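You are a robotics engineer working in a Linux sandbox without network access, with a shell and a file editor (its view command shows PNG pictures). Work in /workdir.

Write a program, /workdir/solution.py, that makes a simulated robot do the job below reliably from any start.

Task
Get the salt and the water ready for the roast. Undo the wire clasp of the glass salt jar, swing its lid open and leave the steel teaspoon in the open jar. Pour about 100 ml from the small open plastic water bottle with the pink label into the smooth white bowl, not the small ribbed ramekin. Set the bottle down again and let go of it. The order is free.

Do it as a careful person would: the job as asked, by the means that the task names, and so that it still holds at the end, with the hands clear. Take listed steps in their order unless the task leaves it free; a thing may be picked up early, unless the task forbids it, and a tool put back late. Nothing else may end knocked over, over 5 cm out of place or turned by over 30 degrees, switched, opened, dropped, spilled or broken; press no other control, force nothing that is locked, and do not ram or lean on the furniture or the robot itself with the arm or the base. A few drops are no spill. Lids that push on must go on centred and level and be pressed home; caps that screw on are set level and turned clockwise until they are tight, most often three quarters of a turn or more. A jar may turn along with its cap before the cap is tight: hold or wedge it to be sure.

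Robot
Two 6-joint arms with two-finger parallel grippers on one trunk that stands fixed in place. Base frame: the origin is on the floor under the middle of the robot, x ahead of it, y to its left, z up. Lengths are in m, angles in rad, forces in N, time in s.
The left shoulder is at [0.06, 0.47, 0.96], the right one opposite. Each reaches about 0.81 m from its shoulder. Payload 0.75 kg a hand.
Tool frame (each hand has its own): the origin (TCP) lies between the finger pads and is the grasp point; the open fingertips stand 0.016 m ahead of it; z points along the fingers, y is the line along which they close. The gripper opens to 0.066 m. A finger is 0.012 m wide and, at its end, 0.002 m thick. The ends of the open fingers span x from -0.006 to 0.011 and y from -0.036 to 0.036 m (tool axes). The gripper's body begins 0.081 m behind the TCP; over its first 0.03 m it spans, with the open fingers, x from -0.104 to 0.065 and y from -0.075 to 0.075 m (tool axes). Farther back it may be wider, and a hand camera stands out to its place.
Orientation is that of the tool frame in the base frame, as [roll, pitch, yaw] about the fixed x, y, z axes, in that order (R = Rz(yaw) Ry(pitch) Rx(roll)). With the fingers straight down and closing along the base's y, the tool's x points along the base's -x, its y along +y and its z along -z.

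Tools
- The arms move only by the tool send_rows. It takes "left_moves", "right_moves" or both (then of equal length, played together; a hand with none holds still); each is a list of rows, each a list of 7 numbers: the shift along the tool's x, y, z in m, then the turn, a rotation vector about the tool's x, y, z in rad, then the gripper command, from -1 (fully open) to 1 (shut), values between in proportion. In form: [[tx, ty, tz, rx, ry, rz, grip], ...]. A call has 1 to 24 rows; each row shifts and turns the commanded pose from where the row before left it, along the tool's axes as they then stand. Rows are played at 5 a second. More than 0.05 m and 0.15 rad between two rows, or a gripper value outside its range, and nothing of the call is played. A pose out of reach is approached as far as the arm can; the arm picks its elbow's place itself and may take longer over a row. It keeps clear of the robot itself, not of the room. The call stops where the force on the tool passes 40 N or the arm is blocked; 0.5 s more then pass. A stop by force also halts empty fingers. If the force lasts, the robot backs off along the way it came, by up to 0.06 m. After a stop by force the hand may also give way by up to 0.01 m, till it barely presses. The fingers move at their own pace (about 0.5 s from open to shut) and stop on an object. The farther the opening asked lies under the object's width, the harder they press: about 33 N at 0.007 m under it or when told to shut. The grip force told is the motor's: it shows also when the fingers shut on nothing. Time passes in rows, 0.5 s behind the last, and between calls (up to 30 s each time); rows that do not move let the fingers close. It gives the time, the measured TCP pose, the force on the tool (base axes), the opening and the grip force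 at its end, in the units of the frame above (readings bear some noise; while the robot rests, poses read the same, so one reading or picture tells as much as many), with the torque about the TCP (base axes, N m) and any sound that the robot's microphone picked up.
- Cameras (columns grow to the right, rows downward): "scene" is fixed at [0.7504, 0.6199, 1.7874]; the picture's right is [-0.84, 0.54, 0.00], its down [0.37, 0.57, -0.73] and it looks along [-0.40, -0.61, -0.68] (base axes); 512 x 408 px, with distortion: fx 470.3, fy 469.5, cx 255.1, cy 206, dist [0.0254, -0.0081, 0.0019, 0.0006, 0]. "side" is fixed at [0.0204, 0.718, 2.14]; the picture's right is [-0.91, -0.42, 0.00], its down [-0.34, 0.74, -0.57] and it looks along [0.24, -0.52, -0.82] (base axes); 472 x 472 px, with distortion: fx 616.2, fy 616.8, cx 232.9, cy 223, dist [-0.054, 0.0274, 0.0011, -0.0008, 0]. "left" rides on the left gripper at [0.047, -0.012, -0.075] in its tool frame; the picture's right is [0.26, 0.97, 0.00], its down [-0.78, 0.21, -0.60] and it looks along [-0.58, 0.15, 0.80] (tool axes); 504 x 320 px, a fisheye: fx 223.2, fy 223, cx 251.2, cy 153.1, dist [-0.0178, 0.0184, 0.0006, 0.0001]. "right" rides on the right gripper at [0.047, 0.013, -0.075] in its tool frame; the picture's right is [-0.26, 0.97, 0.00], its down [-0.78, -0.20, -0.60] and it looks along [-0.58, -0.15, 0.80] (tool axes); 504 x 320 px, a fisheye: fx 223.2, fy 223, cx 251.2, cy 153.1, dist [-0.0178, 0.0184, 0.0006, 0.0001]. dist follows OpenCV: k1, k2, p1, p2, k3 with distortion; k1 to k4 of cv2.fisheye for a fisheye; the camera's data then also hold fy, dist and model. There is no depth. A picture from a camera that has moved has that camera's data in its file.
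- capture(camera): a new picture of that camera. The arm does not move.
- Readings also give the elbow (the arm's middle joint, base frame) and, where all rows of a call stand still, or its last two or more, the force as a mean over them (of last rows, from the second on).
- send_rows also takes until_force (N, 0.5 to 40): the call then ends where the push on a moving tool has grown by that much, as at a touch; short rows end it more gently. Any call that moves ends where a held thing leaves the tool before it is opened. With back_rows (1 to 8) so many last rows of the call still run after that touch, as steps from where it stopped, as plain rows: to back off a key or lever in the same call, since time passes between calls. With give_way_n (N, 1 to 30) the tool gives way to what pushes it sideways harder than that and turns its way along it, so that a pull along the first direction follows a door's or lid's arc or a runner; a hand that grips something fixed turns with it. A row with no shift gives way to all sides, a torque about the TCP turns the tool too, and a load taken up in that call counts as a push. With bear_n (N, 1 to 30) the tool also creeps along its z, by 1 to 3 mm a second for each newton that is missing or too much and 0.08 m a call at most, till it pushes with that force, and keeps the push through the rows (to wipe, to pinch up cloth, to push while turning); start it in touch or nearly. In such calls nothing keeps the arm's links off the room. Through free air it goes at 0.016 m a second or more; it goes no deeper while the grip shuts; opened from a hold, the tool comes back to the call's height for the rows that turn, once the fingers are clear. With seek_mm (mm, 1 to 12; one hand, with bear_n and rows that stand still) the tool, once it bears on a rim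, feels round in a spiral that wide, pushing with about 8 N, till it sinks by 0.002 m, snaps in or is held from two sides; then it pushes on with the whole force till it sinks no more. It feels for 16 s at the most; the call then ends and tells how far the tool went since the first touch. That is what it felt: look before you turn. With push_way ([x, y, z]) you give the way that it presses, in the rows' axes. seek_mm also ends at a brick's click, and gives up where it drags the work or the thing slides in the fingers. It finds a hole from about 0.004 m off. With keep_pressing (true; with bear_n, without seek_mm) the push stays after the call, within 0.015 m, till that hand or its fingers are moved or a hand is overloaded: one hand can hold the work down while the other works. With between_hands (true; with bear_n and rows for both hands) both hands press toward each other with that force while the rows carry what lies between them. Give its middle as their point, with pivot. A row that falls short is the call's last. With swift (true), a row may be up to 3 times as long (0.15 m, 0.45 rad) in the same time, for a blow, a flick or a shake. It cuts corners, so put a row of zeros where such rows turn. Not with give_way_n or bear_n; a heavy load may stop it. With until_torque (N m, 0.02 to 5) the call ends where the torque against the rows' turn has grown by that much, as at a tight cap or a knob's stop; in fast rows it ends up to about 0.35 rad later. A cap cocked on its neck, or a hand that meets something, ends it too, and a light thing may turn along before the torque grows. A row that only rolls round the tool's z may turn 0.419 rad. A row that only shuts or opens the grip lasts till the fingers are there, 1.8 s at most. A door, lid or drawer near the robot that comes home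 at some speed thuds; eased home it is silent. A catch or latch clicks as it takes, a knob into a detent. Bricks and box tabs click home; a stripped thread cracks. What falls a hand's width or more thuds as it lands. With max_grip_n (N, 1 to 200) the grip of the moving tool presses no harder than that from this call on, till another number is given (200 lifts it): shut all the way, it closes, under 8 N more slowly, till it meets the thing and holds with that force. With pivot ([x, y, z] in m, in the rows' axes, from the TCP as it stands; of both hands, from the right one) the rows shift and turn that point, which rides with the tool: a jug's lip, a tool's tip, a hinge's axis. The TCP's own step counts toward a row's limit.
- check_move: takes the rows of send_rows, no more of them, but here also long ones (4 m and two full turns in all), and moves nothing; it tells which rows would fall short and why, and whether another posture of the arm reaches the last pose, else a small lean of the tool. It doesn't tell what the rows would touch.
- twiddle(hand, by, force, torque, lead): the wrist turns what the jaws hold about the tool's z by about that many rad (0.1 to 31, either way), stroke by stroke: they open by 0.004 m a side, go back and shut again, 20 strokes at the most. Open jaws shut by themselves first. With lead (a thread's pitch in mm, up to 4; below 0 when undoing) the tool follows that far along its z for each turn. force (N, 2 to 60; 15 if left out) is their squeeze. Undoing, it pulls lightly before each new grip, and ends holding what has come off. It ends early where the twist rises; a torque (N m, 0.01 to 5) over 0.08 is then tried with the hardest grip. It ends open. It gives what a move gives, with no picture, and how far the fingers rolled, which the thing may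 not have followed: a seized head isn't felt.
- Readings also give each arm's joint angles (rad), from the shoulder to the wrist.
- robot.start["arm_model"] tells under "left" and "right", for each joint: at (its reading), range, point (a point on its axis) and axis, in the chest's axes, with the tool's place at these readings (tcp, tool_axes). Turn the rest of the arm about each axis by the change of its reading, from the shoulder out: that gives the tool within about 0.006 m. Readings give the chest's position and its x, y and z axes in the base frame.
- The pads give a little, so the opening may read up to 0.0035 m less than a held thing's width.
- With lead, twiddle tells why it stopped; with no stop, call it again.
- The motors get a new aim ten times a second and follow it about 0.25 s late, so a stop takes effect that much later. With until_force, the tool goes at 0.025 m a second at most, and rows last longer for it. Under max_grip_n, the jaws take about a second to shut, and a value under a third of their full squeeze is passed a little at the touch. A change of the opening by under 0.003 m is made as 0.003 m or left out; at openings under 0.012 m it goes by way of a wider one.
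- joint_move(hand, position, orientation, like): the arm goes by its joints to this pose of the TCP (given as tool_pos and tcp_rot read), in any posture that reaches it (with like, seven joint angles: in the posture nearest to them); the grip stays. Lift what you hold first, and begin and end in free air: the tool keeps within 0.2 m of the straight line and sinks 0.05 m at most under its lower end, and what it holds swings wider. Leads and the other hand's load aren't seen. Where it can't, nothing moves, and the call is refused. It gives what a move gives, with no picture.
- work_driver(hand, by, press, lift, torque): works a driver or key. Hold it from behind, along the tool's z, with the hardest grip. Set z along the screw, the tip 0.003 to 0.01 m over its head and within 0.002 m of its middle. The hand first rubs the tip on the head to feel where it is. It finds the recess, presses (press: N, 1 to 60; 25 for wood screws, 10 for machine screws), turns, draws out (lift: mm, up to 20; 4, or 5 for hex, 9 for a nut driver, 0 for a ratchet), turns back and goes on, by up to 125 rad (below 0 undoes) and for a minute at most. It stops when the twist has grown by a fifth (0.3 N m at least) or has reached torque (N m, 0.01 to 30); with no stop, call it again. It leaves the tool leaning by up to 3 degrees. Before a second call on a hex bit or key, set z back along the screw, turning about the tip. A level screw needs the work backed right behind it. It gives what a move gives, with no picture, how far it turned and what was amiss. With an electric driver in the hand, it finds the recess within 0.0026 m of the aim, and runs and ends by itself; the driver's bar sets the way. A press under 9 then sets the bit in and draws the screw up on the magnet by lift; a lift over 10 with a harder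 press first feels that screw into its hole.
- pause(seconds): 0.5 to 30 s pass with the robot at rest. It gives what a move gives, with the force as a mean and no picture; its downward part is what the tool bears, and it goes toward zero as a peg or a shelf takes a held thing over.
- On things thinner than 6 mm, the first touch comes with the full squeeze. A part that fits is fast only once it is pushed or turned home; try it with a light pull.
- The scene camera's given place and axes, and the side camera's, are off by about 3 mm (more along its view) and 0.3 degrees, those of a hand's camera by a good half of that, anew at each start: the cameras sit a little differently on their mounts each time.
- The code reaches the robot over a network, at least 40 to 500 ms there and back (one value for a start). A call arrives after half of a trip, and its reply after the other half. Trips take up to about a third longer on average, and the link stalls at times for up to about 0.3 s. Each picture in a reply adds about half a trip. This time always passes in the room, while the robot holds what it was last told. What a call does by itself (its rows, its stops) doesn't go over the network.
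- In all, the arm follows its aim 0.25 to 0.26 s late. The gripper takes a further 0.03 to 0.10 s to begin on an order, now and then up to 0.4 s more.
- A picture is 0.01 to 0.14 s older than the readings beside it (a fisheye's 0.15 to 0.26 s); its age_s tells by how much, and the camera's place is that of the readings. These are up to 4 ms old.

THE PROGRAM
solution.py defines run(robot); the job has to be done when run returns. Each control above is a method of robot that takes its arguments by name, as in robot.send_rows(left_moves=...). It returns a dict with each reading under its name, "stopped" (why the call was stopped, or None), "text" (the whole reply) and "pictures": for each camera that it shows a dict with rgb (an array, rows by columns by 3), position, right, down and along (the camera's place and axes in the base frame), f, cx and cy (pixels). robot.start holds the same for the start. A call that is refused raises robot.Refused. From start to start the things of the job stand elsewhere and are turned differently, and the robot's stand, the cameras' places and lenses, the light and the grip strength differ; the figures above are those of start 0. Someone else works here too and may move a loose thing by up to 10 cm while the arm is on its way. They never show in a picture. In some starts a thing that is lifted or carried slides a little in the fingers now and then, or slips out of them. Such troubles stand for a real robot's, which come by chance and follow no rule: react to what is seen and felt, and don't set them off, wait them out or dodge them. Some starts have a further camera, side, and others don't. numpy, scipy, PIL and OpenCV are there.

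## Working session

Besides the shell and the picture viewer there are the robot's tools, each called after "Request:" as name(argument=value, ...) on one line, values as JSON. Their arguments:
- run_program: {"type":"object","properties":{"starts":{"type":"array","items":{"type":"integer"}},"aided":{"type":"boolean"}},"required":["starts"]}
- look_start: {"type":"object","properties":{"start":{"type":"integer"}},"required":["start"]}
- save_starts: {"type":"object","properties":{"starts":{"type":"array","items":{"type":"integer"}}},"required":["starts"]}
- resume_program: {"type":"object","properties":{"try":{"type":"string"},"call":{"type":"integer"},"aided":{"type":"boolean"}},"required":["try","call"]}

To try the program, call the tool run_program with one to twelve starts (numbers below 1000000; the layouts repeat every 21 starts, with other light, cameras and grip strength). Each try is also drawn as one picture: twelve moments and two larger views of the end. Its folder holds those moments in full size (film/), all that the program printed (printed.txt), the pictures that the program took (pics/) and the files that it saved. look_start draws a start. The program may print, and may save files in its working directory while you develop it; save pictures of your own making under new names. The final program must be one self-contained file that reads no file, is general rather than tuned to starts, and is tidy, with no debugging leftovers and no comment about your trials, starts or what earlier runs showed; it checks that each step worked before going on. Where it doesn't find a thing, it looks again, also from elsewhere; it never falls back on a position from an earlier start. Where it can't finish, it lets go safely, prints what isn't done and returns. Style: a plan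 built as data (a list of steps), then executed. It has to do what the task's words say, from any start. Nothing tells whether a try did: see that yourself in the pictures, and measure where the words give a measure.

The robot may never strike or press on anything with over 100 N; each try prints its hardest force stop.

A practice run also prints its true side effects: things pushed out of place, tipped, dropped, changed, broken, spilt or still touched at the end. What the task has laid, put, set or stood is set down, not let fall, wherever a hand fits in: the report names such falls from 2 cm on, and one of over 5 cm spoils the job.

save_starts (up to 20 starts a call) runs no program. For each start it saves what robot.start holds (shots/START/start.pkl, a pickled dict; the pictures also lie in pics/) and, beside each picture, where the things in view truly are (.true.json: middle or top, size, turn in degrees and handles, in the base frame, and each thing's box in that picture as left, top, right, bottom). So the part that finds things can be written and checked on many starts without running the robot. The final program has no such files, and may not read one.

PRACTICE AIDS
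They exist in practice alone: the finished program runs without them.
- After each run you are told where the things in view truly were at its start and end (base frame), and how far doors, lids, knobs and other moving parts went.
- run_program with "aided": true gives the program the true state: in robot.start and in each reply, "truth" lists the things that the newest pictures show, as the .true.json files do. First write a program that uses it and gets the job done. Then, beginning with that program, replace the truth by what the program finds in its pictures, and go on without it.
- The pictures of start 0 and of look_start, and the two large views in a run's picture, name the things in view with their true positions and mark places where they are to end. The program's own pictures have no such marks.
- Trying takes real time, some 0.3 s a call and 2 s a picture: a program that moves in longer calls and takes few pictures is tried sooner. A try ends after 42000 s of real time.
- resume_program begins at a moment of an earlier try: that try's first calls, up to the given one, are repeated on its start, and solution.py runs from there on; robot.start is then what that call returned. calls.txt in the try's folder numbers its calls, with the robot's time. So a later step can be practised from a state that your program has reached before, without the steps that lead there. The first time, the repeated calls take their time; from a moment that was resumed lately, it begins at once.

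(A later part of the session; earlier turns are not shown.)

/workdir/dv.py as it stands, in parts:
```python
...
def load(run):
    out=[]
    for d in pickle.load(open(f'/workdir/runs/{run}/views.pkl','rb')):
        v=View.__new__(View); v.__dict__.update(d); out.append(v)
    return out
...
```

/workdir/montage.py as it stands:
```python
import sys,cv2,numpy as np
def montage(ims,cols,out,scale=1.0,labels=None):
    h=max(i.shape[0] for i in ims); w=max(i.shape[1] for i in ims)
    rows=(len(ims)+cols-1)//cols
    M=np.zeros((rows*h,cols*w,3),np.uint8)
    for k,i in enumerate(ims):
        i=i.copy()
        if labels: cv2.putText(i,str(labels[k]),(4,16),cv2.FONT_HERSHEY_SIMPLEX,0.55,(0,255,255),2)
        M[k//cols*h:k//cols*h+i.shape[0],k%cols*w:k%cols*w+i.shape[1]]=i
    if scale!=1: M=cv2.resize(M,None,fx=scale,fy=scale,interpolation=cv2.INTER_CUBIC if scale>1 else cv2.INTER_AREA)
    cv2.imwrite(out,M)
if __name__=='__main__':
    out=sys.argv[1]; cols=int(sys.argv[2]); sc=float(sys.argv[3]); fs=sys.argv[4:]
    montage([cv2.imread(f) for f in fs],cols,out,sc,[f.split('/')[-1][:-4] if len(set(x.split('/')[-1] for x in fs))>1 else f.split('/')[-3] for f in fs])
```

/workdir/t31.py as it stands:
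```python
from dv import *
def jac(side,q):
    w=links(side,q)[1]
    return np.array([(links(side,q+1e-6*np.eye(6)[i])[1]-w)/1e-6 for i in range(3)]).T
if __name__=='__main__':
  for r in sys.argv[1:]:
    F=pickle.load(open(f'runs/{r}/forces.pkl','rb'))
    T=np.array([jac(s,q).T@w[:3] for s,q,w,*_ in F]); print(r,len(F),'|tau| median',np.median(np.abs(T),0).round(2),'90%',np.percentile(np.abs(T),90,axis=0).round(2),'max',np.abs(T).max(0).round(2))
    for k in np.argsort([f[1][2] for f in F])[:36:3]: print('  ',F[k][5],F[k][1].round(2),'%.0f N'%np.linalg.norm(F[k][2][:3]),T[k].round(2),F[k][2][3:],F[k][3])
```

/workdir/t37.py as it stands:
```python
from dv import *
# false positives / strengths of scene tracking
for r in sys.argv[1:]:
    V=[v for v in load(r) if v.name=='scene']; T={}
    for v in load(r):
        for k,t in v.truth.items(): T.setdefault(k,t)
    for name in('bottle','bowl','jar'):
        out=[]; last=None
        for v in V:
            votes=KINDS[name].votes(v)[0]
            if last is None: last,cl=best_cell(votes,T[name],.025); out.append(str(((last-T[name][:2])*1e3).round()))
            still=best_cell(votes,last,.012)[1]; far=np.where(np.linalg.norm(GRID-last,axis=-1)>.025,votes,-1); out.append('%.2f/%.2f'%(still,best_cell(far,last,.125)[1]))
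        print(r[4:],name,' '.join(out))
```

```bash
cd /workdir && python3 t37.py 018_start{0,3,11,17,20} 019_start7 2>&1 | cut -c1-220 | head -30
```

```text
start0 bottle [11.  4.] 0.36/0.15 0.36/0.16 0.36/0.16 0.36/0.16 0.38/0.23 -0.00/0.00 -0.00/0.00 -0.00/0.00 0.40/0.18 0.40/0.18 0.39/0.18 0.40/0.18
start0 bowl [-5. -7.] 1.12/0.56 1.13/0.56 1.13/0.55 1.14/0.55 1.17/0.51 0.76/0.54 0.61/0.59 1.05/0.54 1.11/0.50 1.10/0.56 1.10/0.56 1.10/0.55
start0 jar [ -7. -12.] 0.72/0.34 0.72/0.36 0.72/0.35 0.73/0.33 0.71/0.36 0.75/0.28 0.76/0.30 0.64/0.35 0.72/0.35 0.72/0.30 0.06/0.42 0.06/0.38
start3 bottle [ -4. -21.] 0.61/0.32 0.61/0.32 0.61/0.32 0.59/0.30 -0.12/0.67 -0.00/0.01 -0.00/0.00 -0.00/0.18 0.62/0.34 0.62/0.33 0.63/0.35 0.62/0.33 0.63/0.34 0.62/0.34
start3 bowl [-7. -2.] 1.48/0.52 1.48/0.54 1.48/0.52 1.48/0.53 1.49/0.54 1.40/0.51 1.31/0.52 1.47/0.51 1.46/0.52 1.46/0.52 1.47/0.53 1.47/0.54 1.46/0.53 1.46/0.53
start3 jar [-8.  0.] 0.73/0.28 0.72/0.28 0.72/0.27 0.70/0.26 0.72/0.25 0.72/0.24 0.73/0.25 0.71/0.26 0.70/0.28 0.72/0.29 0.71/0.31 0.76/0.29 0.08/0.29 0.07/0.28
start11 bottle [-3. 14.] 0.61/0.30 0.61/0.29 0.61/0.30 -0.00/0.59 -0.00/0.60 -0.00/0.67 0.00/0.00 0.00/0.00 0.00/0.00 -0.00/0.60 -0.00/0.59 -0.00/0.59 -0.00/0.59
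start11 bowl [ -4. -10.] 1.17/0.47 1.18/0.47 1.17/0.47 1.17/0.54 1.16/0.56 1.19/0.51 1.12/0.51 1.12/0.52 1.13/0.53 1.18/0.50 1.13/0.55 1.14/0.54 1.13/0.54
start11 jar [ -6. -10.] 0.71/0.30 0.70/0.30 0.71/0.30 0.70/0.31 0.70/0.29 0.69/0.26 0.72/0.27 0.71/0.29 0.71/0.32 0.58/0.29 0.77/0.28 0.16/0.25 0.15/0.30
start17 bottle [24. -5.] 0.37/0.20 0.38/0.20 0.38/0.20 0.38/0.20 -0.02/0.37 -0.00/0.04 -0.00/0.05 0.00/0.00 0.37/0.29
start17 bowl [ 6. -4.] 0.88/0.39 0.88/0.40 0.90/0.39 0.86/0.40 0.90/0.42 0.48/0.34 0.54/0.30 1.21/0.39 1.18/0.41
start17 jar [11. -2.] 0.61/0.23 0.62/0.24 0.62/0.23 0.53/0.25 0.61/0.23 0.60/0.24 0.61/0.23 0.61/0.24 0.63/0.23
start20 bottle [ -7. -21.] 0.27/0.16 0.27/0.16 0.27/0.16 0.04/0.05 -0.03/0.35 -0.02/0.00 -0.02/0.00 -0.02/-0.00 0.22/0.15 0.23/0.16 0.23/0.16 0.24/0.17 0.24/0.16
start20 bowl [ 1. -2.] 1.32/0.61 1.32/0.62 1.32/0.61 1.33/0.61 1.32/0.62 1.27/0.60 1.15/0.62 1.45/0.62 1.46/0.62 1.45/0.63 1.46/0.62 1.46/0.61 1.45/0.60
start20 jar [-1.  2.] 0.83/0.23 0.83/0.23 0.83/0.23 0.82/0.24 0.84/0.23 0.84/0.22 0.84/0.21 0.84/0.23 0.83/0.22 0.64/0.25 0.78/0.26 0.03/0.36 0.01/0.39
start7 bottle [ -9. -22.] 0.53/0.29 0.53/0.29 0.53/0.29 0.53/0.29 -0.00/0.54 -0.00/-0.00 -0.00/0.37
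start7 bowl [-1. -2.] 1.58/0.52 1.58/0.52 1.58/0.52 1.58/0.51 1.58/0.51 1.50/0.53 1.56/0.49
start7 jar [-1. -1.] 0.60/0.29 0.60/0.28 0.60/0.28 0.61/0.31 0.59/0.26 0.57/0.27 0.60/0.27
```

Request:
run_program(starts=[0,7,1,5,10,16], aided=true)

```text
start 0: the program ran to its end; ended at 197 s after 167 calls; force stops 0; side effects: none; picture: runs/020_start0/film.png
truly, at the start (base frame, m): wire clasp middle [0.324, -0.158, 1.029], turned to 0.0 degrees (shut 0.0, open 150.0); salt jar lid middle [0.381, -0.154, 1.03], turned to -0.0 degrees (shut 0.0, open 125.0); teaspoon middle [0.372, 0.078, 0.897], turned 45.0 degrees; salt jar middle [0.381, -0.154, 0.954], turned -86.0 degrees; water bottle middle [0.371, 0.182, 0.971], turned 89.0 degrees; white bowl middle [0.687, -0.089, 0.925], turned -69.0 degrees; potato chunk middle [0.331, -0.418, 0.963], turned -29.0 degrees; rosemary sprig middle [0.371, -0.397, 0.959], turned 14.0 degrees; potato chunk middle [0.271, -0.449, 0.97], turned -120.0 degrees; rosemary sprig middle [0.372, -0.428, 0.966], turned -92.0 degrees; potato chunk middle [0.366, -0.397, 0.931], turned -54.0 degrees; potato chunk middle [0.291, -0.434, 0.936], turned 79.0 degrees; green pepper strip middle [0.415, -0.368, 0.939], turned 179.0 degrees; potato chunk middle [0.327, -0.418, 0.93], turned 132.0 degrees; potato chunk middle [0.404, -0.387, 0.939], turned 109.0 degrees; water bottle cap middle [0.45, 0.27, 0.898], turned -180.0 degrees
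truly, at the end (base frame, m): wire clasp middle [0.324, -0.158, 1.029], turned to 0.0 degrees (shut 0.0, open 150.0); salt jar lid middle [0.381, -0.154, 1.03], turned to -0.0 degrees (shut 0.0, open 125.0); teaspoon middle [0.372, 0.078, 0.897], turned 45.0 degrees; salt jar middle [0.381, -0.154, 0.954], turned -86.0 degrees; water bottle middle [0.372, 0.185, 0.971], turned 89.0 degrees; white bowl middle [0.687, -0.089, 0.925], turned -69.0 degrees; potato chunk middle [0.271, -0.449, 0.97], turned -120.0 degrees; green pepper strip middle [0.287, -0.486, 0.951], turned -23.0 degrees; potato chunk middle [0.331, -0.418, 0.963], turned -29.0 degrees; red onion slice middle [0.327, -0.459, 0.952], turned 2.0 degrees; potato chunk middle [0.291, -0.434, 0.936], turned 79.0 degrees; rosemary sprig middle [0.369, -0.468, 0.973], turned -146.0 degrees; white onion slice middle [0.333, -0.553, 0.959], turned -90.0 degrees; potato chunk middle [0.313, -0.561, 0.953], turned 150.0 degrees; tomato wedge middle [0.298, -0.472, 0.928], turned 149.0 degrees; green pepper strip middle [0.344, -0.481, 0.95], turned 172.0 degrees
truly, parts that move: wire clasp turns from 0 (shut) to 150 (open) degrees: 0 at the start, 0 to 0 on the way, 0 at the end; salt jar lid turns from 0 (shut) to 125 (open) degrees: -0 at the start, -0 to -0 on the way, -0 at the end; cutlery drawer slides from 0 (shut) to 400 (open) mm: 0 at the start, 0 to 0 on the way, 0 at the end

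start 7: the program ran to its end; ended at 221 s after 172 calls; force stops 0; side effects: none; picture: runs/020_start7/film.png
truly, at the start (base frame, m): wire clasp middle [0.46, -0.087, 1.029], turned to 0.0 degrees (shut 0.0, open 150.0); salt jar lid middle [0.411, -0.059, 1.03], turned to -0.0 degrees (shut 0.0, open 125.0); teaspoon middle [0.446, 0.123, 0.897], turned -56.0 degrees; salt jar middle [0.411, -0.059, 0.954], turned 60.0 degrees; water bottle middle [0.557, 0.284, 0.971], turned 64.0 degrees; white bowl middle [0.591, 0.03, 0.925], turned 87.0 degrees; white onion slice middle [0.333, -0.453, 0.959], turned -90.0 degrees; rosemary sprig middle [0.368, -0.473, 0.968], turned 165.0 degrees; potato chunk middle [0.313, -0.461, 0.953], turned 150.0 degrees; red pepper strip middle [0.34, -0.48, 0.944], turned -9.0 degrees; tomato wedge middle [0.344, -0.537, 0.95], turned -65.0 degrees; rosemary sprig middle [0.369, -0.368, 0.973], turned -146.0 degrees; green pepper strip middle [0.287, -0.386, 0.951], turned -23.0 degrees; potato chunk middle [0.327, -0.428, 0.939], turned -179.0 degrees; potato chunk middle [0.271, -0.349, 0.97], turned -120.0 degrees; rosemary sprig middle [0.395, -0.498, 0.95], turned 126.0 degrees
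truly, at the end (base frame, m): wire clasp middle [0.46, -0.087, 1.029], turned to 0.0 degrees (shut 0.0, open 150.0); salt jar lid middle [0.411, -0.059, 1.03], turned to -0.0 degrees (shut 0.0, open 125.0); teaspoon middle [0.446, 0.123, 0.897], turned -56.0 degrees; salt jar middle [0.411, -0.059, 0.954], turned 60.0 degrees; water bottle middle [0.557, 0.282, 0.971], turned 64.0 degrees; white bowl middle [0.591, 0.03, 0.925], turned 87.0 degrees; white onion slice middle [0.333, -0.453, 0.959], turned -90.0 degrees; potato chunk middle [0.313, -0.461, 0.953], turned 150.0 degrees; potato chunk middle [0.271, -0.349, 0.97], turned -120.0 degrees; green pepper strip middle [0.287, -0.386, 0.951], turned -23.0 degrees; rosemary sprig middle [0.368, -0.473, 0.968], turned 165.0 degrees; red pepper strip middle [0.34, -0.48, 0.944], turned -9.0 degrees; tomato wedge middle [0.344, -0.537, 0.95], turned -65.0 degrees; potato chunk middle [0.327, -0.428, 0.939], turned -179.0 degrees; pan handle middle [0.29, -0.477, 0.922], turned to -0.0 degrees (shut 0.0, open 95.0); potato chunk middle [0.291, -0.401, 0.93], turned 170.0 degrees
truly, parts that move: wire clasp turns from 0 (shut) to 150 (open) degrees: 0 at the start, 0 to 0 on the way, 0 at the end; salt jar lid turns from 0 (shut) to 125 (open) degrees: -0 at the start, -0 to -0 on the way, -0 at the end; pan handle turns from 0 (shut) to 95 (open) degrees: -0 at the start, -0 to -0 on the way, -0 at the end; cutlery drawer slides from 0 (shut) to 400 (open) mm: 0 at the start, 0 to 0 on the way, 0 at the end

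start 1: the program ran to its end; ended at 284 s after 222 calls; force stops 14, the hardest at 56 N; side effects: none; picture: runs/020_start1/film.png
truly, at the start (base frame, m): wire clasp middle [0.454, -0.201, 1.029], turned to 0.0 degrees (shut 0.0, open 150.0); salt jar lid middle [0.478, -0.149, 1.03], turned to -0.0 degrees (shut 0.0, open 125.0); teaspoon middle [0.461, 0.04, 0.897], turned 120.0 degrees; salt jar middle [0.478, -0.149, 0.954], turned -25.0 degrees; water bottle middle [0.63, 0.018, 0.971], turned 37.0 degrees; white bowl middle [0.714, -0.177, 0.925], turned 101.0 degrees; potato chunk middle [0.38, -0.468, 0.963], turned -29.0 degrees; potato chunk middle [0.321, -0.499, 0.97], turned -120.0 degrees; rosemary sprig middle [0.421, -0.447, 0.959], turned 14.0 degrees; potato chunk middle [0.341, -0.484, 0.936], turned 79.0 degrees; potato chunk middle [0.416, -0.447, 0.931], turned -54.0 degrees; rosemary sprig middle [0.422, -0.478, 0.966], turned -92.0 degrees; green pepper strip middle [0.464, -0.418, 0.939], turned 179.0 degrees; potato chunk middle [0.376, -0.468, 0.93], turned 132.0 degrees; potato chunk middle [0.454, -0.437, 0.939], turned 109.0 degrees; red onion slice middle [0.377, -0.509, 0.952], turned 2.0 degrees
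truly, at the end (base frame, m): wire clasp middle [0.454, -0.201, 1.029], turned to 0.0 degrees (shut 0.0, open 150.0); salt jar lid middle [0.478, -0.149, 1.03], turned to -0.0 degrees (shut 0.0, open 125.0); teaspoon middle [0.461, 0.04, 0.897], turned 120.0 degrees; salt jar middle [0.478, -0.149, 0.954], turned -25.0 degrees; water bottle middle [0.445, 0.165, 0.971], turned 5.0 degrees; white bowl middle [0.714, -0.177, 0.925], turned 101.0 degrees; potato chunk middle [0.321, -0.499, 0.97], turned -120.0 degrees; green pepper strip middle [0.337, -0.536, 0.951], turned -23.0 degrees; potato chunk middle [0.38, -0.468, 0.963], turned -29.0 degrees; potato chunk middle [0.341, -0.484, 0.936], turned 79.0 degrees; red onion slice middle [0.377, -0.509, 0.952], turned 2.0 degrees; tomato wedge middle [0.348, -0.522, 0.928], turned 149.0 degrees; rosemary sprig middle [0.419, -0.518, 0.973], turned -146.0 degrees; rosemary sprig middle [0.422, -0.478, 0.966], turned -92.0 degrees; potato chunk middle [0.341, -0.551, 0.93], turned 170.0 degrees; tomato wedge middle [0.317, -0.501, 0.912], turned -117.0 degrees
truly, parts that move: wire clasp turns from 0 (shut) to 150 (open) degrees: 0 at the start, 0 to 0 on the way, 0 at the end; salt jar lid turns from 0 (shut) to 125 (open) degrees: -0 at the start, -0 to -0 on the way, -0 at the end; cutlery drawer slides from 0 (shut) to 400 (open) mm: 0 at the start, 0 to 0 on the way, 0 at the end
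Not done: pour 100 ml of water into the white bowl (the right arm was stopped on its way: stopped (right hand): the force on the tool passed its limit at 40 N (the readings are from after the stop); the commanded pose is now the measured one).

start 5: the program ran to its end; ended at 275 s after 180 calls; force stops 0; side effects: none; picture: runs/020_start5/film.png
truly, at the start (base frame, m): wire clasp middle [0.345, 0.03, 1.029], turned to 0.0 degrees (shut 0.0, open 150.0); salt jar lid middle [0.313, -0.017, 1.03], turned to -0.0 degrees (shut 0.0, open 125.0); teaspoon middle [0.458, 0.082, 0.897], turned -47.0 degrees; salt jar middle [0.313, -0.017, 0.954], turned 145.0 degrees; water bottle middle [0.365, 0.206, 0.971], turned -50.0 degrees; white bowl middle [0.675, 0.066, 0.925], turned 33.0 degrees; rosemary sprig middle [0.318, -0.423, 0.968], turned 165.0 degrees; tomato wedge middle [0.294, -0.487, 0.95], turned -65.0 degrees; white onion slice middle [0.283, -0.403, 0.959], turned -90.0 degrees; tomato wedge middle [0.334, -0.482, 0.949], turned -5.0 degrees; rosemary sprig middle [0.345, -0.448, 0.95], turned 126.0 degrees; red pepper strip middle [0.29, -0.43, 0.944], turned -9.0 degrees; potato chunk middle [0.263, -0.411, 0.953], turned 150.0 degrees; rosemary sprig middle [0.384, -0.479, 0.953], turned -64.0 degrees; potato chunk middle [0.289, -0.461, 0.929], turned -5.0 degrees; potato chunk middle [0.341, -0.52, 0.937], turned -99.0 degrees
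truly, at the end (base frame, m): wire clasp middle [0.345, 0.03, 1.029], turned to 0.0 degrees (shut 0.0, open 150.0); salt jar lid middle [0.313, -0.017, 1.03], turned to -0.0 degrees (shut 0.0, open 125.0); teaspoon middle [0.458, 0.082, 0.897], turned -47.0 degrees; salt jar middle [0.313, -0.017, 0.954], turned 145.0 degrees; water bottle middle [0.365, 0.203, 0.971], turned -51.0 degrees; white bowl middle [0.675, 0.066, 0.925], turned 33.0 degrees; tomato wedge middle [0.294, -0.487, 0.95], turned -65.0 degrees; rosemary sprig middle [0.318, -0.423, 0.968], turned 165.0 degrees; white onion slice middle [0.283, -0.403, 0.959], turned -90.0 degrees; potato chunk middle [0.263, -0.411, 0.953], turned 150.0 degrees; red pepper strip middle [0.29, -0.43, 0.944], turned -9.0 degrees; tomato wedge middle [0.334, -0.482, 0.949], turned -5.0 degrees; potato chunk middle [0.289, -0.461, 0.929], turned -5.0 degrees; rosemary sprig middle [0.345, -0.448, 0.95], turned 126.0 degrees; pan handle middle [0.24, -0.427, 0.922], turned to -0.0 degrees (shut 0.0, open 95.0); potato chunk middle [0.277, -0.378, 0.939], turned -179.0 degrees
truly, parts that move: wire clasp turns from 0 (shut) to 150 (open) degrees: 0 at the start, 0 to 0 on the way, 0 at the end; salt jar lid turns from 0 (shut) to 125 (open) degrees: -0 at the start, -0 to -0 on the way, -0 at the end; pan handle turns from 0 (shut) to 95 (open) degrees: -0 at the start, -0 to -0 on the way, -0 at the end

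start 10: the program ran to its end; ended at 235 s after 176 calls; force stops 0; side effects: none; picture: runs/020_start10/film.png
truly, at the start (base frame, m): wire clasp middle [0.451, 0.059, 1.029], turned to 0.0 degrees (shut 0.0, open 150.0); salt jar lid middle [0.466, 0.004, 1.03], turned to -0.0 degrees (shut 0.0, open 125.0); teaspoon middle [0.342, 0.155, 0.897], turned -6.0 degrees; salt jar middle [0.466, 0.004, 0.954], turned -165.0 degrees; water bottle middle [0.424, 0.239, 0.971], turned 91.0 degrees; white bowl middle [0.64, 0.074, 0.925], turned -99.0 degrees; rosemary sprig middle [0.318, -0.423, 0.968], turned 165.0 degrees; tomato wedge middle [0.294, -0.487, 0.95], turned -65.0 degrees; tomato wedge middle [0.334, -0.482, 0.949], turned -5.0 degrees; white onion slice middle [0.283, -0.403, 0.959], turned -90.0 degrees; rosemary sprig middle [0.345, -0.448, 0.95], turned 126.0 degrees; red pepper strip middle [0.29, -0.43, 0.944], turned -9.0 degrees; potato chunk middle [0.263, -0.411, 0.953], turned 150.0 degrees; rosemary sprig middle [0.384, -0.479, 0.953], turned -64.0 degrees; potato chunk middle [0.289, -0.461, 0.929], turned -5.0 degrees; potato chunk middle [0.341, -0.52, 0.937], turned -99.0 degrees
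truly, at the end (base frame, m): wire clasp middle [0.451, 0.059, 1.029], turned to 0.0 degrees (shut 0.0, open 150.0); salt jar lid middle [0.466, 0.004, 1.03], turned to -0.0 degrees (shut 0.0, open 125.0); teaspoon middle [0.342, 0.155, 0.897], turned -6.0 degrees; salt jar middle [0.466, 0.004, 0.954], turned -165.0 degrees; water bottle middle [0.427, 0.239, 0.971], turned 91.0 degrees; white bowl middle [0.64, 0.074, 0.925], turned -99.0 degrees; rosemary sprig middle [0.318, -0.423, 0.968], turned 165.0 degrees; white onion slice middle [0.283, -0.403, 0.959], turned -90.0 degrees; tomato wedge middle [0.294, -0.487, 0.95], turned -65.0 degrees; potato chunk middle [0.263, -0.411, 0.953], turned 150.0 degrees; red pepper strip middle [0.29, -0.43, 0.944], turned -9.0 degrees; tomato wedge middle [0.334, -0.482, 0.949], turned -5.0 degrees; potato chunk middle [0.289, -0.461, 0.929], turned -5.0 degrees; rosemary sprig middle [0.345, -0.448, 0.95], turned 126.0 degrees; potato chunk middle [0.277, -0.378, 0.939], turned -179.0 degrees; pan handle middle [0.24, -0.427, 0.922], turned to -0.0 degrees (shut 0.0, open 95.0)
truly, parts that move: wire clasp turns from 0 (shut) to 150 (open) degrees: 0 at the start, 0 to 0 on the way, 0 at the end; salt jar lid turns from 0 (shut) to 125 (open) degrees: -0 at the start, -0 to -0 on the way, -0 at the end; pan handle turns from 0 (shut) to 95 (open) degrees: -0 at the start, -0 to -0 on the way, -0 at the end; cutlery drawer slides from 0 (shut) to 400 (open) mm: 0 at the start, 0 to 0 on the way, 0 at the end

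start 16: the program ran to its end; ended at 239 s after 190 calls; force stops 0; side effects: none; picture: runs/020_start16/film.png
truly, at the start (base frame, m): wire clasp middle [0.405, -0.185, 1.029], turned to 0.0 degrees (shut 0.0, open 150.0); salt jar lid middle [0.45, -0.22, 1.03], turned to -0.0 degrees (shut 0.0, open 125.0); teaspoon middle [0.438, 0.031, 0.897], turned 175.0 degrees; salt jar middle [0.45, -0.22, 0.954], turned -128.0 degrees; water bottle middle [0.569, 0.055, 0.971], turned 111.0 degrees; white bowl middle [0.623, -0.176, 0.925], turned 94.0 degrees; potato chunk middle [0.331, -0.468, 0.963], turned -29.0 degrees; rosemary sprig middle [0.371, -0.447, 0.959], turned 14.0 degrees; potato chunk middle [0.271, -0.499, 0.97], turned -120.0 degrees; green pepper strip middle [0.415, -0.418, 0.939], turned 179.0 degrees; potato chunk middle [0.366, -0.447, 0.931], turned -54.0 degrees; rosemary sprig middle [0.372, -0.478, 0.966], turned -92.0 degrees; potato chunk middle [0.404, -0.437, 0.939], turned 109.0 degrees; potato chunk middle [0.291, -0.484, 0.936], turned 79.0 degrees; potato chunk middle [0.327, -0.468, 0.93], turned 132.0 degrees; rosemary sprig middle [0.497, -0.403, 0.966], turned 134.0 degrees
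truly, at the end (base frame, m): wire clasp middle [0.405, -0.185, 1.029], turned to 0.0 degrees (shut 0.0, open 150.0); salt jar lid middle [0.45, -0.22, 1.03], turned to -0.0 degrees (shut 0.0, open 125.0); teaspoon middle [0.438, 0.031, 0.897], turned 175.0 degrees; salt jar middle [0.45, -0.22, 0.954], turned -128.0 degrees; water bottle middle [0.572, 0.054, 0.971], turned 111.0 degrees; white bowl middle [0.623, -0.176, 0.925], turned 94.0 degrees; potato chunk middle [0.271, -0.499, 0.97], turned -120.0 degrees; potato chunk middle [0.331, -0.468, 0.963], turned -29.0 degrees; green pepper strip middle [0.287, -0.536, 0.951], turned -23.0 degrees; potato chunk middle [0.291, -0.484, 0.936], turned 79.0 degrees; red onion slice middle [0.327, -0.509, 0.952], turned 2.0 degrees; rosemary sprig middle [0.369, -0.518, 0.973], turned -146.0 degrees; rosemary sprig middle [0.372, -0.478, 0.966], turned -92.0 degrees; tomato wedge middle [0.298, -0.522, 0.928], turned 149.0 degrees; green pepper strip middle [0.344, -0.531, 0.95], turned 172.0 degrees; rosemary sprig middle [0.371, -0.447, 0.959], turned 14.0 degrees
truly, parts that move: wire clasp turns from 0 (shut) to 150 (open) degrees: 0 at the start, 0 to 0 on the way, 0 at the end; salt jar lid turns from 0 (shut) to 125 (open) degrees: -0 at the start, -0 to -0 on the way, -0 at the end; cutlery drawer slides from 0 (shut) to 400 (open) mm: 0 at the start, 0 to 0 on the way, 0 at the end
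```

```bash
cd /workdir && cat > nt.sh <<'EOF'
#!/bin/bash
# nt.sh RUN 'regex' [width]
for d in runs/$1_start*; do echo "== $d"; grep -E "$2" $d/notes.txt | sed 's/: the force on the tool passed its limit a/ FORCE/' | cut -c1-${3:-170}; done
EOF
chmod +x nt.sh; ./nt.sh 020 'water|tipped|POURED|STOP|TROUBLE|MOVED| pour |gap|stood|cpu|at hand' | grep -v "STEP" | head -150
```

```text
== runs/020_start0
63 v22 t48 water plan 0.762 (right 1.222)
97 v29 t97 bottle at hand 0 [0.3723 0.1873 0.888] 0.553
99 v30 t99 bottle at hand 1 [0.3758 0.1895 0.8908] 0.464
101 v30 t103 gap 0.051 15.700
107 v33 t108 pour 0.575 (5.585 1.222 0.015 0) 0.836
118 v38 t121 water 183.000 0.241 (183.000 191.000 182.000 183.000)
122 v39 t134 tipped [88.55 88.61]
131 v43 t146 water 100.000 0.330 (100.000 100.000 100.000 100.000)
135 v44 t159 tipped [90.11 89.46]
144 v48 t171 water 86.000 0.253 (86.000 86.000 86.000 86.000)
145 v48 t174 POURED 183.000 86.000 97.000
162 v52 t191 stood [0.3777 0.1922 0.8878] 0.557
167 v52 t196 cpu 29.172
== runs/020_start1
63 v22 t60 water plan inf None
86 v26 t104 bottle at hand 0 [0.6351 0.0176 0.8933] 0.611
92 v27 t111 bottle at hand 1 [0.6347 0.0188 0.8948] 0.518
97 v27 t119 gap 0.050 15.800
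119 v32 t147 stood [0.4579 0.1551 0.8934] 0.421
157 v39 t194 bottle at hand 0 [0.4536 0.1656 0.8934] 0.609
163 v40 t201 bottle at hand 1 [0.4525 0.1657 0.8968] 0.482
168 v40 t208 gap 0.051 15.600
171 v40 t213    STOP stopped in row 2 (right hand): the force on the tool passed its limit  ([1.112 0.929 0.838 -1.281 0.468 1.47] [-7.6 -18.7 -0.5 0.1 -0.07 0.44])
182 v43 t225 pour 1.058 (1.745 -0.873 0.015 0) 0.772
183 v43 t228    STOP stopped (right hand) FORCEt 51 N ( ([1.082 0.911 0.799 -1.079 0.475 1.243] [-8.6 -15.5 -0.7 -0.1 0.15 -0.44])
184 v43 t229    STOP stopped (right hand) FORCEt 40 N ( ([1.042 0.909 0.82 -1.002 0.478 1.155] [-6.4 -8.3 0 -0.21 0.12 -0.41])
185 v43 t230    STOP stopped (right hand) FORCEt 40 N ( ([1.016 0.904 0.834 -0.969 0.476 1.119] [4.4 8 1.5 -0.21 0.16 -0.36])
185 v43 t230 TROUBLE the right arm was stopped on its way: stopped (right hand) FORCEt 40 N (the readings are from after the stop); the commanded pose is now the measured
187 v44 t232 pour 1.058 (1.745 -0.873 0.015 0) 0.772
188 v44 t234    STOP stopped (right hand) FORCEt 51 N ( ([0.972 0.897 0.693 -0.623 0.614 0.73] [-8.4 -6.9 -4.6 -0.35 0.25 -0.41])
189 v44 t236    STOP stopped (right hand) FORCEt 56 N ( ([0.949 0.894 0.702 -0.552 0.618 0.639] [-13.4 -20.4 -5.3 0.31 -0.14 0.17])
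190 v44 t237    STOP stopped (right hand) FORCEt 40 N ( ([0.934 0.894 0.723 -0.522 0.623 0.606] [-13.4 -20.9 -6.1 0.37 -0.12 0.2])
190 v44 t237 TROUBLE the right arm was stopped on its way: stopped (right hand) FORCEt 40 N (the readings are from after the stop); the commanded pose is now the measured
192 v45 t239 pour 1.058 (1.745 -0.873 0.015 0) 0.772
193 v45 t241    STOP stopped (right hand) FORCEt 54 N ( ([0.892 0.946 0.525 -0.319 0.777 0.349] [-19.7 -23.2 -5 0.22 -0.17 0.05])
194 v45 t243    STOP stopped (right hand) FORCEt 52 N ( ([0.859 0.956 0.538 -0.241 0.794 0.26] [-20.3 -25 -6.6 0.41 -0.2 0.08])
195 v45 t244    STOP stopped (right hand) FORCEt 40 N ( ([0.838 0.956 0.569 -0.211 0.792 0.223] [-18.1 -21.8 -7.1 0.35 -0.26 0.11])
195 v45 t244 TROUBLE the right arm was stopped on its way: stopped (right hand) FORCEt 40 N (the readings are from after the stop); the commanded pose is now the measured
196 v45 t245    STOP stopped in row 5 (right hand): the force on the tool passed its limit  ([0.845 0.899 0.653 -0.218 0.799 0.232] [-22.1 -23.8 -6.3 0.2 -0.26 0.08])
198 v46 t250 pour 1.058 (1.745 -0.873 0.015 0) 0.772
199 v46 t252    STOP stopped (right hand) FORCEt 40 N ( ([0.848 0.799 0.7 -0.218 0.862 0.236] [-14.8 -18.6 -9.7 0.3 -0.36 -0.03])
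200 v46 t253    STOP stopped (right hand) FORCEt 40 N ( ([0.846 0.796 0.702 -0.223 0.859 0.244] [-5.3 -6.8 -5.9 0.26 -0.34 0.08])
201 v46 t255    STOP stopped (right hand) FORCEt 40 N ( ([0.846 0.792 0.705 -0.234 0.857 0.253] [-12.3 -14 -6.4 0.33 -0.38 0.07])
201 v46 t255 TROUBLE the right arm was stopped on its way: stopped (right hand) FORCEt 40 N (the readings are from after the stop); the commanded pose is now the measured
217 v50 t276 stood [0.445 0.1657 0.8937] 0.634
222 v50 t284 cpu 29.233
== runs/020_start10
62 v22 t56 water plan 0.721 (left 1.326)
96 v29 t107 bottle at hand 0 [0.4363 0.2358 0.8945] 0.503
102 v30 t114 bottle at hand 1 [0.4309 0.2408 0.8975] 0.473
104 v30 t119 gap 0.050 15.200
109 v33 t123 pour 0.574 (4.363 0.873 0.015 0) 0.897
123 v38 t144 water 165.000 0.127 (168.000 164.000 164.000 164.000)
127 v39 t158 tipped [90.18 89.81]
136 v43 t172 water 95.000 0.409 (93.000 94.000 95.000 96.000)
140 v44 t187 tipped [93.4 93.3]
149 v48 t200 water 64.000 0.299 (65.000 64.000 64.000 64.000)
150 v48 t203 POURED 165.000 64.000 101.000
167 v52 t226 stood [0.4316 0.2414 0.8928] 0.541
174 v52 t235 cpu 28.230
== runs/020_start16
63 v22 t53 water plan 1.018 (right 1.326)
99 v29 t106 bottle at hand 0 [0.5806 0.0548 0.8896] 0.547
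105 v30 t113 bottle at hand 1 [0.5736 0.0535 0.8913] 0.455
109 v30 t119 gap 0.049 15.500
118 v33 t127 pour 0.928 (1.920 -0.873 0.015 0) 1.268
136 v38 t150 water 172.000 0.083 (173.000 177.000 170.000 268.000)
140 v39 t164 tipped [89.53 89.59]
149 v43 t177 water 93.000 0.140 (94.000 94.000 91.000 92.000)
153 v44 t191 tipped [91.57 91.71]
162 v48 t204 water 72.000 0.117 (77.000 73.000 72.000 70.000)
163 v48 t207 POURED 172.000 72.000 100.000
184 v52 t231 stood [0.5846 0.0544 0.8892] 0.537
190 v52 t239 cpu 30.792
== runs/020_start5
62 v22 t70 water plan 0.665 (left 1.222)
99 v29 t135 bottle at hand 0 [0.3753 0.2039 0.8928] 0.612
103 v30 t140 bottle at hand 1 [0.376 0.2039 0.8954] 0.469
108 v30 t150 gap 0.050 16.100
114 v33 t156 pour 0.574 (0.698 -1.222 0.015 0) 0.811
129 v38 t182 water 184.000 0.150 (188.000 184.000 183.000 82.000)
133 v39 t197 tipped [88.46 88.94]
142 v43 t212 water 87.000 0.028 (89.000 87.000 144.000 58.000)
150 v47 t225 water 88.000 0.052 (89.000 87.000 144.000 58.000 136.000 148.000 89.000 92.000)
158 v51 t239 water 88.000 0.044 (89.000 87.000 144.000 58.000 136.000 148.000 89.000 92.000 61.000 158.000 136.000 86.000)
159 v51 t242 POURED 184.000 88.000 96.000
175 v55 t266 stood [0.3755 0.2009 0.8923] 0.597
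180 v55 t275 cpu 28.964
== runs/020_start7
62 v22 t53 water plan 0.725 (left 1.222)
97 v29 t107 bottle at hand 0 [0.5624 0.2813 0.8927] 0.573
103 v30 t113 bottle at hand 1 [0.5618 0.2825 0.8955] 0.479
106 v30 t118 gap 0.051 15.400
112 v33 t123 pour 0.571 (4.363 0.873 0.015 0) 0.899
124 v38 t140 water 168.000 0.231 (168.000 169.000 169.000 169.000)
128 v39 t154 tipped [89.9 89.66]
137 v43 t166 water 99.000 0.286 (98.000 98.000 99.000 100.000)
141 v44 t181 tipped [93.1 92.92]
150 v48 t194 water 69.000 0.230 (70.000 69.000 69.000 71.000)
151 v48 t196 POURED 168.000 69.000 99.000
167 v52 t214 stood [0.5618 0.2798 0.8935] 0.545
172 v52 t221 cpu 29.078
```

```bash
cd /workdir && cat > t35.py <<'EOF'
from dv import *
from t31 import jac
for r in sorted(glob.glob('runs/02*/forces.pkl')):
    F=pickle.load(open(r,'rb'))
    for side in('left','right'):
        G=[f for f in F if f[0]==side]
        T=np.array([jac(s,q).T@w[:3] for s,q,w,*_ in G]); q3=np.array([f[1][2] for f in G]); N=np.array([np.linalg.norm(f[2][:3]) for f in G])
        m=q3>1.2
        print(r[5:-11],side,'tau90',np.percentile(np.abs(T[m]),90,axis=0).round(2),'N*h max',(N*.3*np.sin(q3/2))[m].max().round(2),'| q3<1:',(~(q3>1)).sum(),N[q3<1].max(initial=0).round(0),np.percentile(np.abs(T[q3<1]),90,axis=0).round(2) if (q3<1).any() else '')
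F=pickle.load(open('runs/020_start1/forces.pkl','rb'))
for s,q,w,st,g,c in F:
    if 160<c<222: print(c,q.round(2),w.round(1),'%.0f'%np.linalg.norm(w[:3]),(jac(s,q).T@w[:3]).round(1),'STOP'*st)
EOF
python3 t35.py | cut -c1-150; sed -n 168,203p runs/020_start1/calls.txt | tr '\n' ';'
```

```text
020_start0 left tau90 [0.27 2.04 2.35] N*h max 3.46 | q3<1: 5 30.0 [0.45 3.09 1.33]
020_start0 right tau90 [0.54 4.52 2.37] N*h max 4.38 | q3<1: 43 32.0 [1.2  5.47 2.4 ]
020_start1 left tau90 [0.59 3.69 2.18] N*h max 4.37 | q3<1: 17 29.0 [0.9  6.22 2.77]
020_start1 right tau90 [0.7 4.9 2. ] N*h max 4.33 | q3<1: 52 33.0 [1.23 7.22 2.54]
020_start10 left tau90 [0.49 3.6  2.44] N*h max 4.86 | q3<1: 25 29.0 [0.84 5.3  2.31]
020_start10 right tau90 [0.42 2.   2.07] N*h max 3.17 | q3<1: 5 29.0 [0.45 2.97 1.3 ]
020_start16 left tau90 [0.29 2.11 2.5 ] N*h max 3.58 | q3<1: 3 31.0 [0.5  2.06 1.45]
020_start16 right tau90 [0.92 5.04 2.07] N*h max 4.35 | q3<1: 19 29.0 [0.76 6.08 2.72]
020_start5 left tau90 [0.57 3.15 2.59] N*h max 4.37 | q3<1: 25 34.0 [1.14 4.98 2.14]
020_start5 right tau90 [0.4  2.24 2.48] N*h max 3.65 | q3<1: 3 33.0 [0.51 1.9  1.68]
020_start7 left tau90 [0.68 3.51 2.68] N*h max 4.68 | q3<1: 9 33.0 [0.7  2.01 2.05]
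020_start7 right tau90 [0.38 2.07 2.23] N*h max 3.8 | q3<1: 4 33.0 [0.47 3.53 1.58]
161 [ 1.11  0.94  0.88 -1.44  0.44  1.64] [ 6.1 12.6 -1.  -0.1  0.  -0.5] 14 [ 0.1  1.3 -0.7] 
162 [ 1.11  0.94  0.87 -1.44  0.46  1.64] [ -2.3 -10.6  -1.5   0.1   0.    0.5] 11 [-1.5  0.3  1.2] 
164 [ 1.11  0.94  0.88 -1.42  0.45  1.62] [ 8.9 18.9 -4.6 -0.1  0.  -0.4] 21 [ 0.2  3.7 -0.2] 
165 [ 1.11  0.94  0.87 -1.43  0.45  1.63] [-0.5 -2.3 -6.5  0.   0.   0.3] 7 [-0.3  3.6  2.1] 
166 [ 1.11  0.94  0.88 -1.44  0.46  1.64] [12.1 22.9 -7.5  0.1  0.2  0.4] 27 [-0.4  5.7  0.3] 
167 [ 1.11  0.93  0.87 -1.42  0.45  1.63] [-1.   3.  -7.4 -0.1 -0.1 -0.4] 8 [1.3 4.3 2. ] 
168 [ 1.11  0.93  0.87 -1.39  0.45  1.6 ] [ 0.1  0.6 -1.6 -0.  -0.   0. ] 2 [0.1 0.9 0.4] 
169 [ 1.11  0.93  0.85 -1.31  0.46  1.52] [  4.6   8.9 -14.9   0.1  -0.    0.4] 18 [-0.1  9.2  3.7] 
170 [ 1.11  0.93  0.83 -1.27  0.47  1.46] [  9.5  18.1 -19.5   0.1  -0.1   0.4] 28 [-0.3 12.7  4.6] 
171 [ 1.11  0.93  0.84 -1.28  0.47  1.47] [ -7.6 -18.7  -0.5   0.1  -0.1   0.4] 20 [-0.8 -1.2  1.3] STOP
172 [ 1.11  0.93  0.83 -1.28  0.46  1.48] [ 1.1  7.1 -8.8 -0.1 -0.1 -0.3] 11 [1.2 5.5 2.2] 
173 [ 1.11  0.93  0.84 -1.3   0.46  1.5 ] [10.9 23.8 -7.6 -0.1  0.1 -0.4] 27 [0.5 6.3 0.7] 
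174 [ 1.11  0.93  0.84 -1.29  0.47  1.49] [10.  18.  -7.7  0.1  0.   0.4] 22 [-0.5  5.9  1.1] 
176 [ 1.11  0.92  0.79 -1.2   0.48  1.37] [  5.6  12.3 -11.3   0.    0.1  -0.1] 18 [0.2 7.7 2.8] 
177 [ 1.11  0.92  0.8  -1.19  0.47  1.36] [  9.4  25.9 -10.9  -0.2  -0.1  -0.4] 30 [1.8 8.6 2. ] 
178 [ 1.11  0.92  0.79 -1.17  0.48  1.34] [  2.9   5.6 -11.    0.2   0.1   0.3] 13 [-0.1  6.9  3. ] 
179 [ 1.11  0.92  0.81 -1.19  0.48  1.36] [12.7 29.  -9.7 -0.1  0.1 -0.3] 33 [0.9 8.4 1.4] 
180 [ 1.11  0.91  0.78 -1.17  0.48  1.34] [ 3.2  8.6 -8.7 -0.2  0.2 -0.4] 13 [0.5 5.9 2.3] 
183 [ 1.08  0.91  0.8  -1.08  0.48  1.24] [ -8.6 -15.5  -0.7  -0.1   0.2  -0.4] 18 [ 0.2 -1.3  0.9] STOP
184 [ 1.04  0.91  0.82 -1.    0.48  1.16] [-6.4 -8.3  0.  -0.2  0.1 -0.4] 10 [ 0.8 -0.9  0.5] STOP
185 [ 1.02  0.9   0.83 -0.97  0.48  1.12] [ 4.4  8.   1.5 -0.2  0.2 -0.4] 9 [ 0.3 -0.  -0.9] STOP
186 [ 1.02  0.9   0.66 -0.72  0.61  0.83] [ -4.8 -10.6  -8.6   0.3  -0.2   0.3] 14 [-0.8  3.3  2.5] 
188 [ 0.97  0.9   0.69 -0.62  0.61  0.73] [-8.4 -6.9 -4.6 -0.4  0.2 -0.4] 12 [1.7 1.2 1.4] STOP
189 [ 0.95  0.89  0.7  -0.55  0.62  0.64] [-13.4 -20.4  -5.3   0.3  -0.1   0.2] 25 [-0.6 -0.2  1.8] STOP
190 [ 0.93  0.89  0.72 -0.52  0.62  0.61] [-13.4 -20.9  -6.1   0.4  -0.1   0.2] 26 [-0.9  0.3  2.2] STOP
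191 [ 0.93  0.95  0.41 -0.4   0.85  0.43] [-17.  -24.9  -7.4   0.3  -0.3   0.1] 31 [-0.7 -1.5  0.3] 
193 [ 0.89  0.95  0.52 -0.32  0.78  0.35] [-19.7 -23.2  -5.    0.2  -0.2   0. ] 31 [ 0.4 -1.9  0.6] STOP
194 [ 0.86  0.96  0.54 -0.24  0.79  0.26] [-20.3 -25.   -6.6   0.4  -0.2   0.1] 33 [-0.6 -0.9  1.2] STOP
195 [ 0.84  0.96  0.57 -0.21  0.79  0.22] [-18.1 -21.8  -7.1   0.4  -0.3   0.1] 29 [-0.7  0.2  1.7] STOP
196 [ 0.84  0.9   0.65 -0.22  0.8   0.23] [-22.1 -23.8  -6.3   0.2  -0.3   0.1] 33 [ 0.4 -1.1  1.7] STOP
197 [ 0.85  0.82  0.69 -0.21  0.86  0.22] [21.  22.  -3.   0.4 -0.2  0.1] 31 [-0.7  7.2  1.5] 
199 [ 0.85  0.8   0.7  -0.22  0.86  0.24] [-14.8 -18.6  -9.7   0.3  -0.4  -0. ] 26 [-0.7  0.9  2.4] STOP
200 [ 0.85  0.8   0.7  -0.22  0.86  0.24] [-5.3 -6.8 -5.9  0.3 -0.3  0.1] 10 [-0.3  1.6  1.6] STOP
201 [ 0.85  0.79  0.7  -0.23  0.86  0.25] [-12.3 -14.   -6.4   0.3  -0.4   0.1] 20 [-0.  -0.   1.5] STOP
202 [ 0.86  0.7   0.7  -0.22  0.98  0.23] [ 3.2  3.4 -9.8  0.3 -0.4  0.1] 11 [-0.1  6.4  3.1] 
204 [ 1.11  0.82  0.82 -1.12  0.48  1.3 ] [-0.3  2.   3.4 -0.2  0.2 -0.4] 4 [ 0.6 -1.7 -1.1] 
205 [ 1.11  0.82  0.82 -1.12  0.48  1.3 ] [-0.5 -0.3  2.  -0.1  0.1 -0.4] 2 [ 0.2 -1.2 -0.6] 
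206 [ 1.11  0.87  0.83 -1.15  0.47  1.34] [-10.7 -23.1   0.2  -0.1  -0.   -0.2] 25 [-0.4 -2.9  0.9] 
208 [ 1.11  0.95  0.74 -0.96  0.52  1.16] [-12.8 -27.8  -0.4   0.2  -0.2   0.3] 31 [-0.6 -2.6  1.2] 
209 [ 1.1   0.95  0.73 -0.94  0.5   1.14] [-2.2 -1.8 -4.  -0.3 -0.  -0.4] 5 [0.7 2.1 1.3] 
211 [ 1.1   0.95  0.78 -1.02  0.48  1.22] [-0.2  3.6  2.9 -0.2  0.1 -0.4] 5 [ 1.  -1.4 -1. ] 
212 [ 1.1   0.95  0.77 -1.01  0.48  1.22] [ -9.6 -25.5   0.2   0.2  -0.2   0.4] 27 [-1.7 -2.3  1.2] 
213 [ 1.11  0.96  0.78 -1.05  0.48  1.25] [-2.  -3.6  3.8 -0.1  0.1 -0.2] 6 [ 0.1 -2.5 -0.9] 
214 [ 1.11  0.96  0.78 -1.05  0.48  1.25] [-0.5 -1.4  3.5 -0.1 -0.1 -0.1] 4 [-0.1 -2.1 -1. ] 
215 [ 1.16  0.71  1.2  -1.37  0.48  1.62] [10.9 21.4 -7.   0.2  0.2  0.4] 25 [-0.7  5.8 -0.4] 
216 [ 1.16  0.7   1.2  -1.35  0.47  1.61] [ 9.8 22.9 -5.5 -0.2 -0.  -0.4] 26 [ 0.1  5.3 -0.8] 
218 [ 1.18  0.36  1.58 -1.44  0.49  1.73] [ 8.9 17.  -3.5  0.1  0.2  0.4] 20 [-0.7  4.4 -1.1] 
219 [ 1.18  0.36  1.58 -1.45  0.49  1.73] [ 9.  16.8 -3.   0.1  0.2  0.4] 19 [-0.8  4.2 -1.2] 
220 [ 0.58 -0.21  1.66 -0.68  1.13  0.87] [11.9  8.   4.8  0.1 -0.4  0.3] 15 [ 0.1  3.5 -0.9] 
221 [-0.02 -0.78  1.74  0.07  1.75  0.01] [ 6.2  3.2  9.3  0.  -0.4 -0.1] 12 [ 0.3  1.9 -1.2] 
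168 208.4 s send_rows;169 210.3 s send_rows;170 211.7 s send_rows;171 212.8 s send_rows;172 214.3 s send_rows;173 215.4 s send_rows;174 216.6 s send_rows;175 216.8 s capture;176 219.6 s send_rows;177 220.9 s send_rows;178 222.3 s send_rows;179 223.6 s send_rows;180 225.0 s send_rows;181 225.3 s capture;182 226.0 s capture;183 227.7 s joint_move;184 229.1 s joint_move;185 230.4 s joint_move;186 232.4 s send_rows;187 232.8 s capture;188 234.5 s joint_move;189 235.7 s joint_move;190 237.0 s joint_move;191 238.9 s send_rows;192 239.4 s capture;193 241.3 s joint_move;194 242.6 s joint_move;195 243.8 s joint_move;196 245.3 s send_rows;197 249.9 s send_rows;198 250.4 s capture;199 252.2 s joint_move;200 253.4 s joint_move;201 254.7 s joint_move;202 257.1 s send_rows;203 257.3 s capture;
```

```bash
cd /workdir && sed -n '/157 v39/,$p' runs/020_start1/notes.txt | grep -E "held|truth" | cut -c1-120 | head -20; python3 - <<'EOF'
from dv import *
V=load('020_start1'); S=[v for v in V if v.name=='scene' and 150<v.call<204]
print([(v.call) for v in S])
montage([np.ascontiguousarray(v.rgb[...,::-1]) for v in S[:4]],2,'v/a.png',1.3,[v.call for v in S[:4]])
EOF
```

```text
169 v40 t210    truth bottle [0.453 0.165 0.974 -2 2]
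171 v40 t213    truth bottle [0.452 0.166 0.979 -2 2]
173 v40 t215    truth bottle [0.453 0.166 0.98 -2 1]
175 v41 t217 held [0.0705 -0.0034 0.0256] [-0.962 0.025 -0.2718] 0.606
181 v42 t225 held [0.0707 -0.0033 0.0255] [-0.9621 0.0225 -0.2718] 0.614
184 v43 t229    truth bottle [0.486 0.136 0.978 0 5]
185 v43 t230    truth bottle [0.499 0.123 0.974 -1 7]
195 v45 t244    truth bottle [0.559 0.055 0.975 2 26]
196 v45 t245    truth bottle [0.549 0.048 0.979 2 25]
207 v48 t262 held [0.0626 -0.0012 0.0223] [-0.9374 -0.0174 -0.3477] 0.591
210 v49 t266 held [0.0629 -0.001 0.0222] [-0.9374 -0.0175 -0.3477] 0.598
211 v49 t268    truth bottle [0.448 0.163 0.974 5 2]
212 v49 t269    truth bottle [0.449 0.163 0.977 5 2]
213 v49 t271    truth bottle [0.446 0.165 0.972 5 1]
[182, 187, 192, 198, 203]
```

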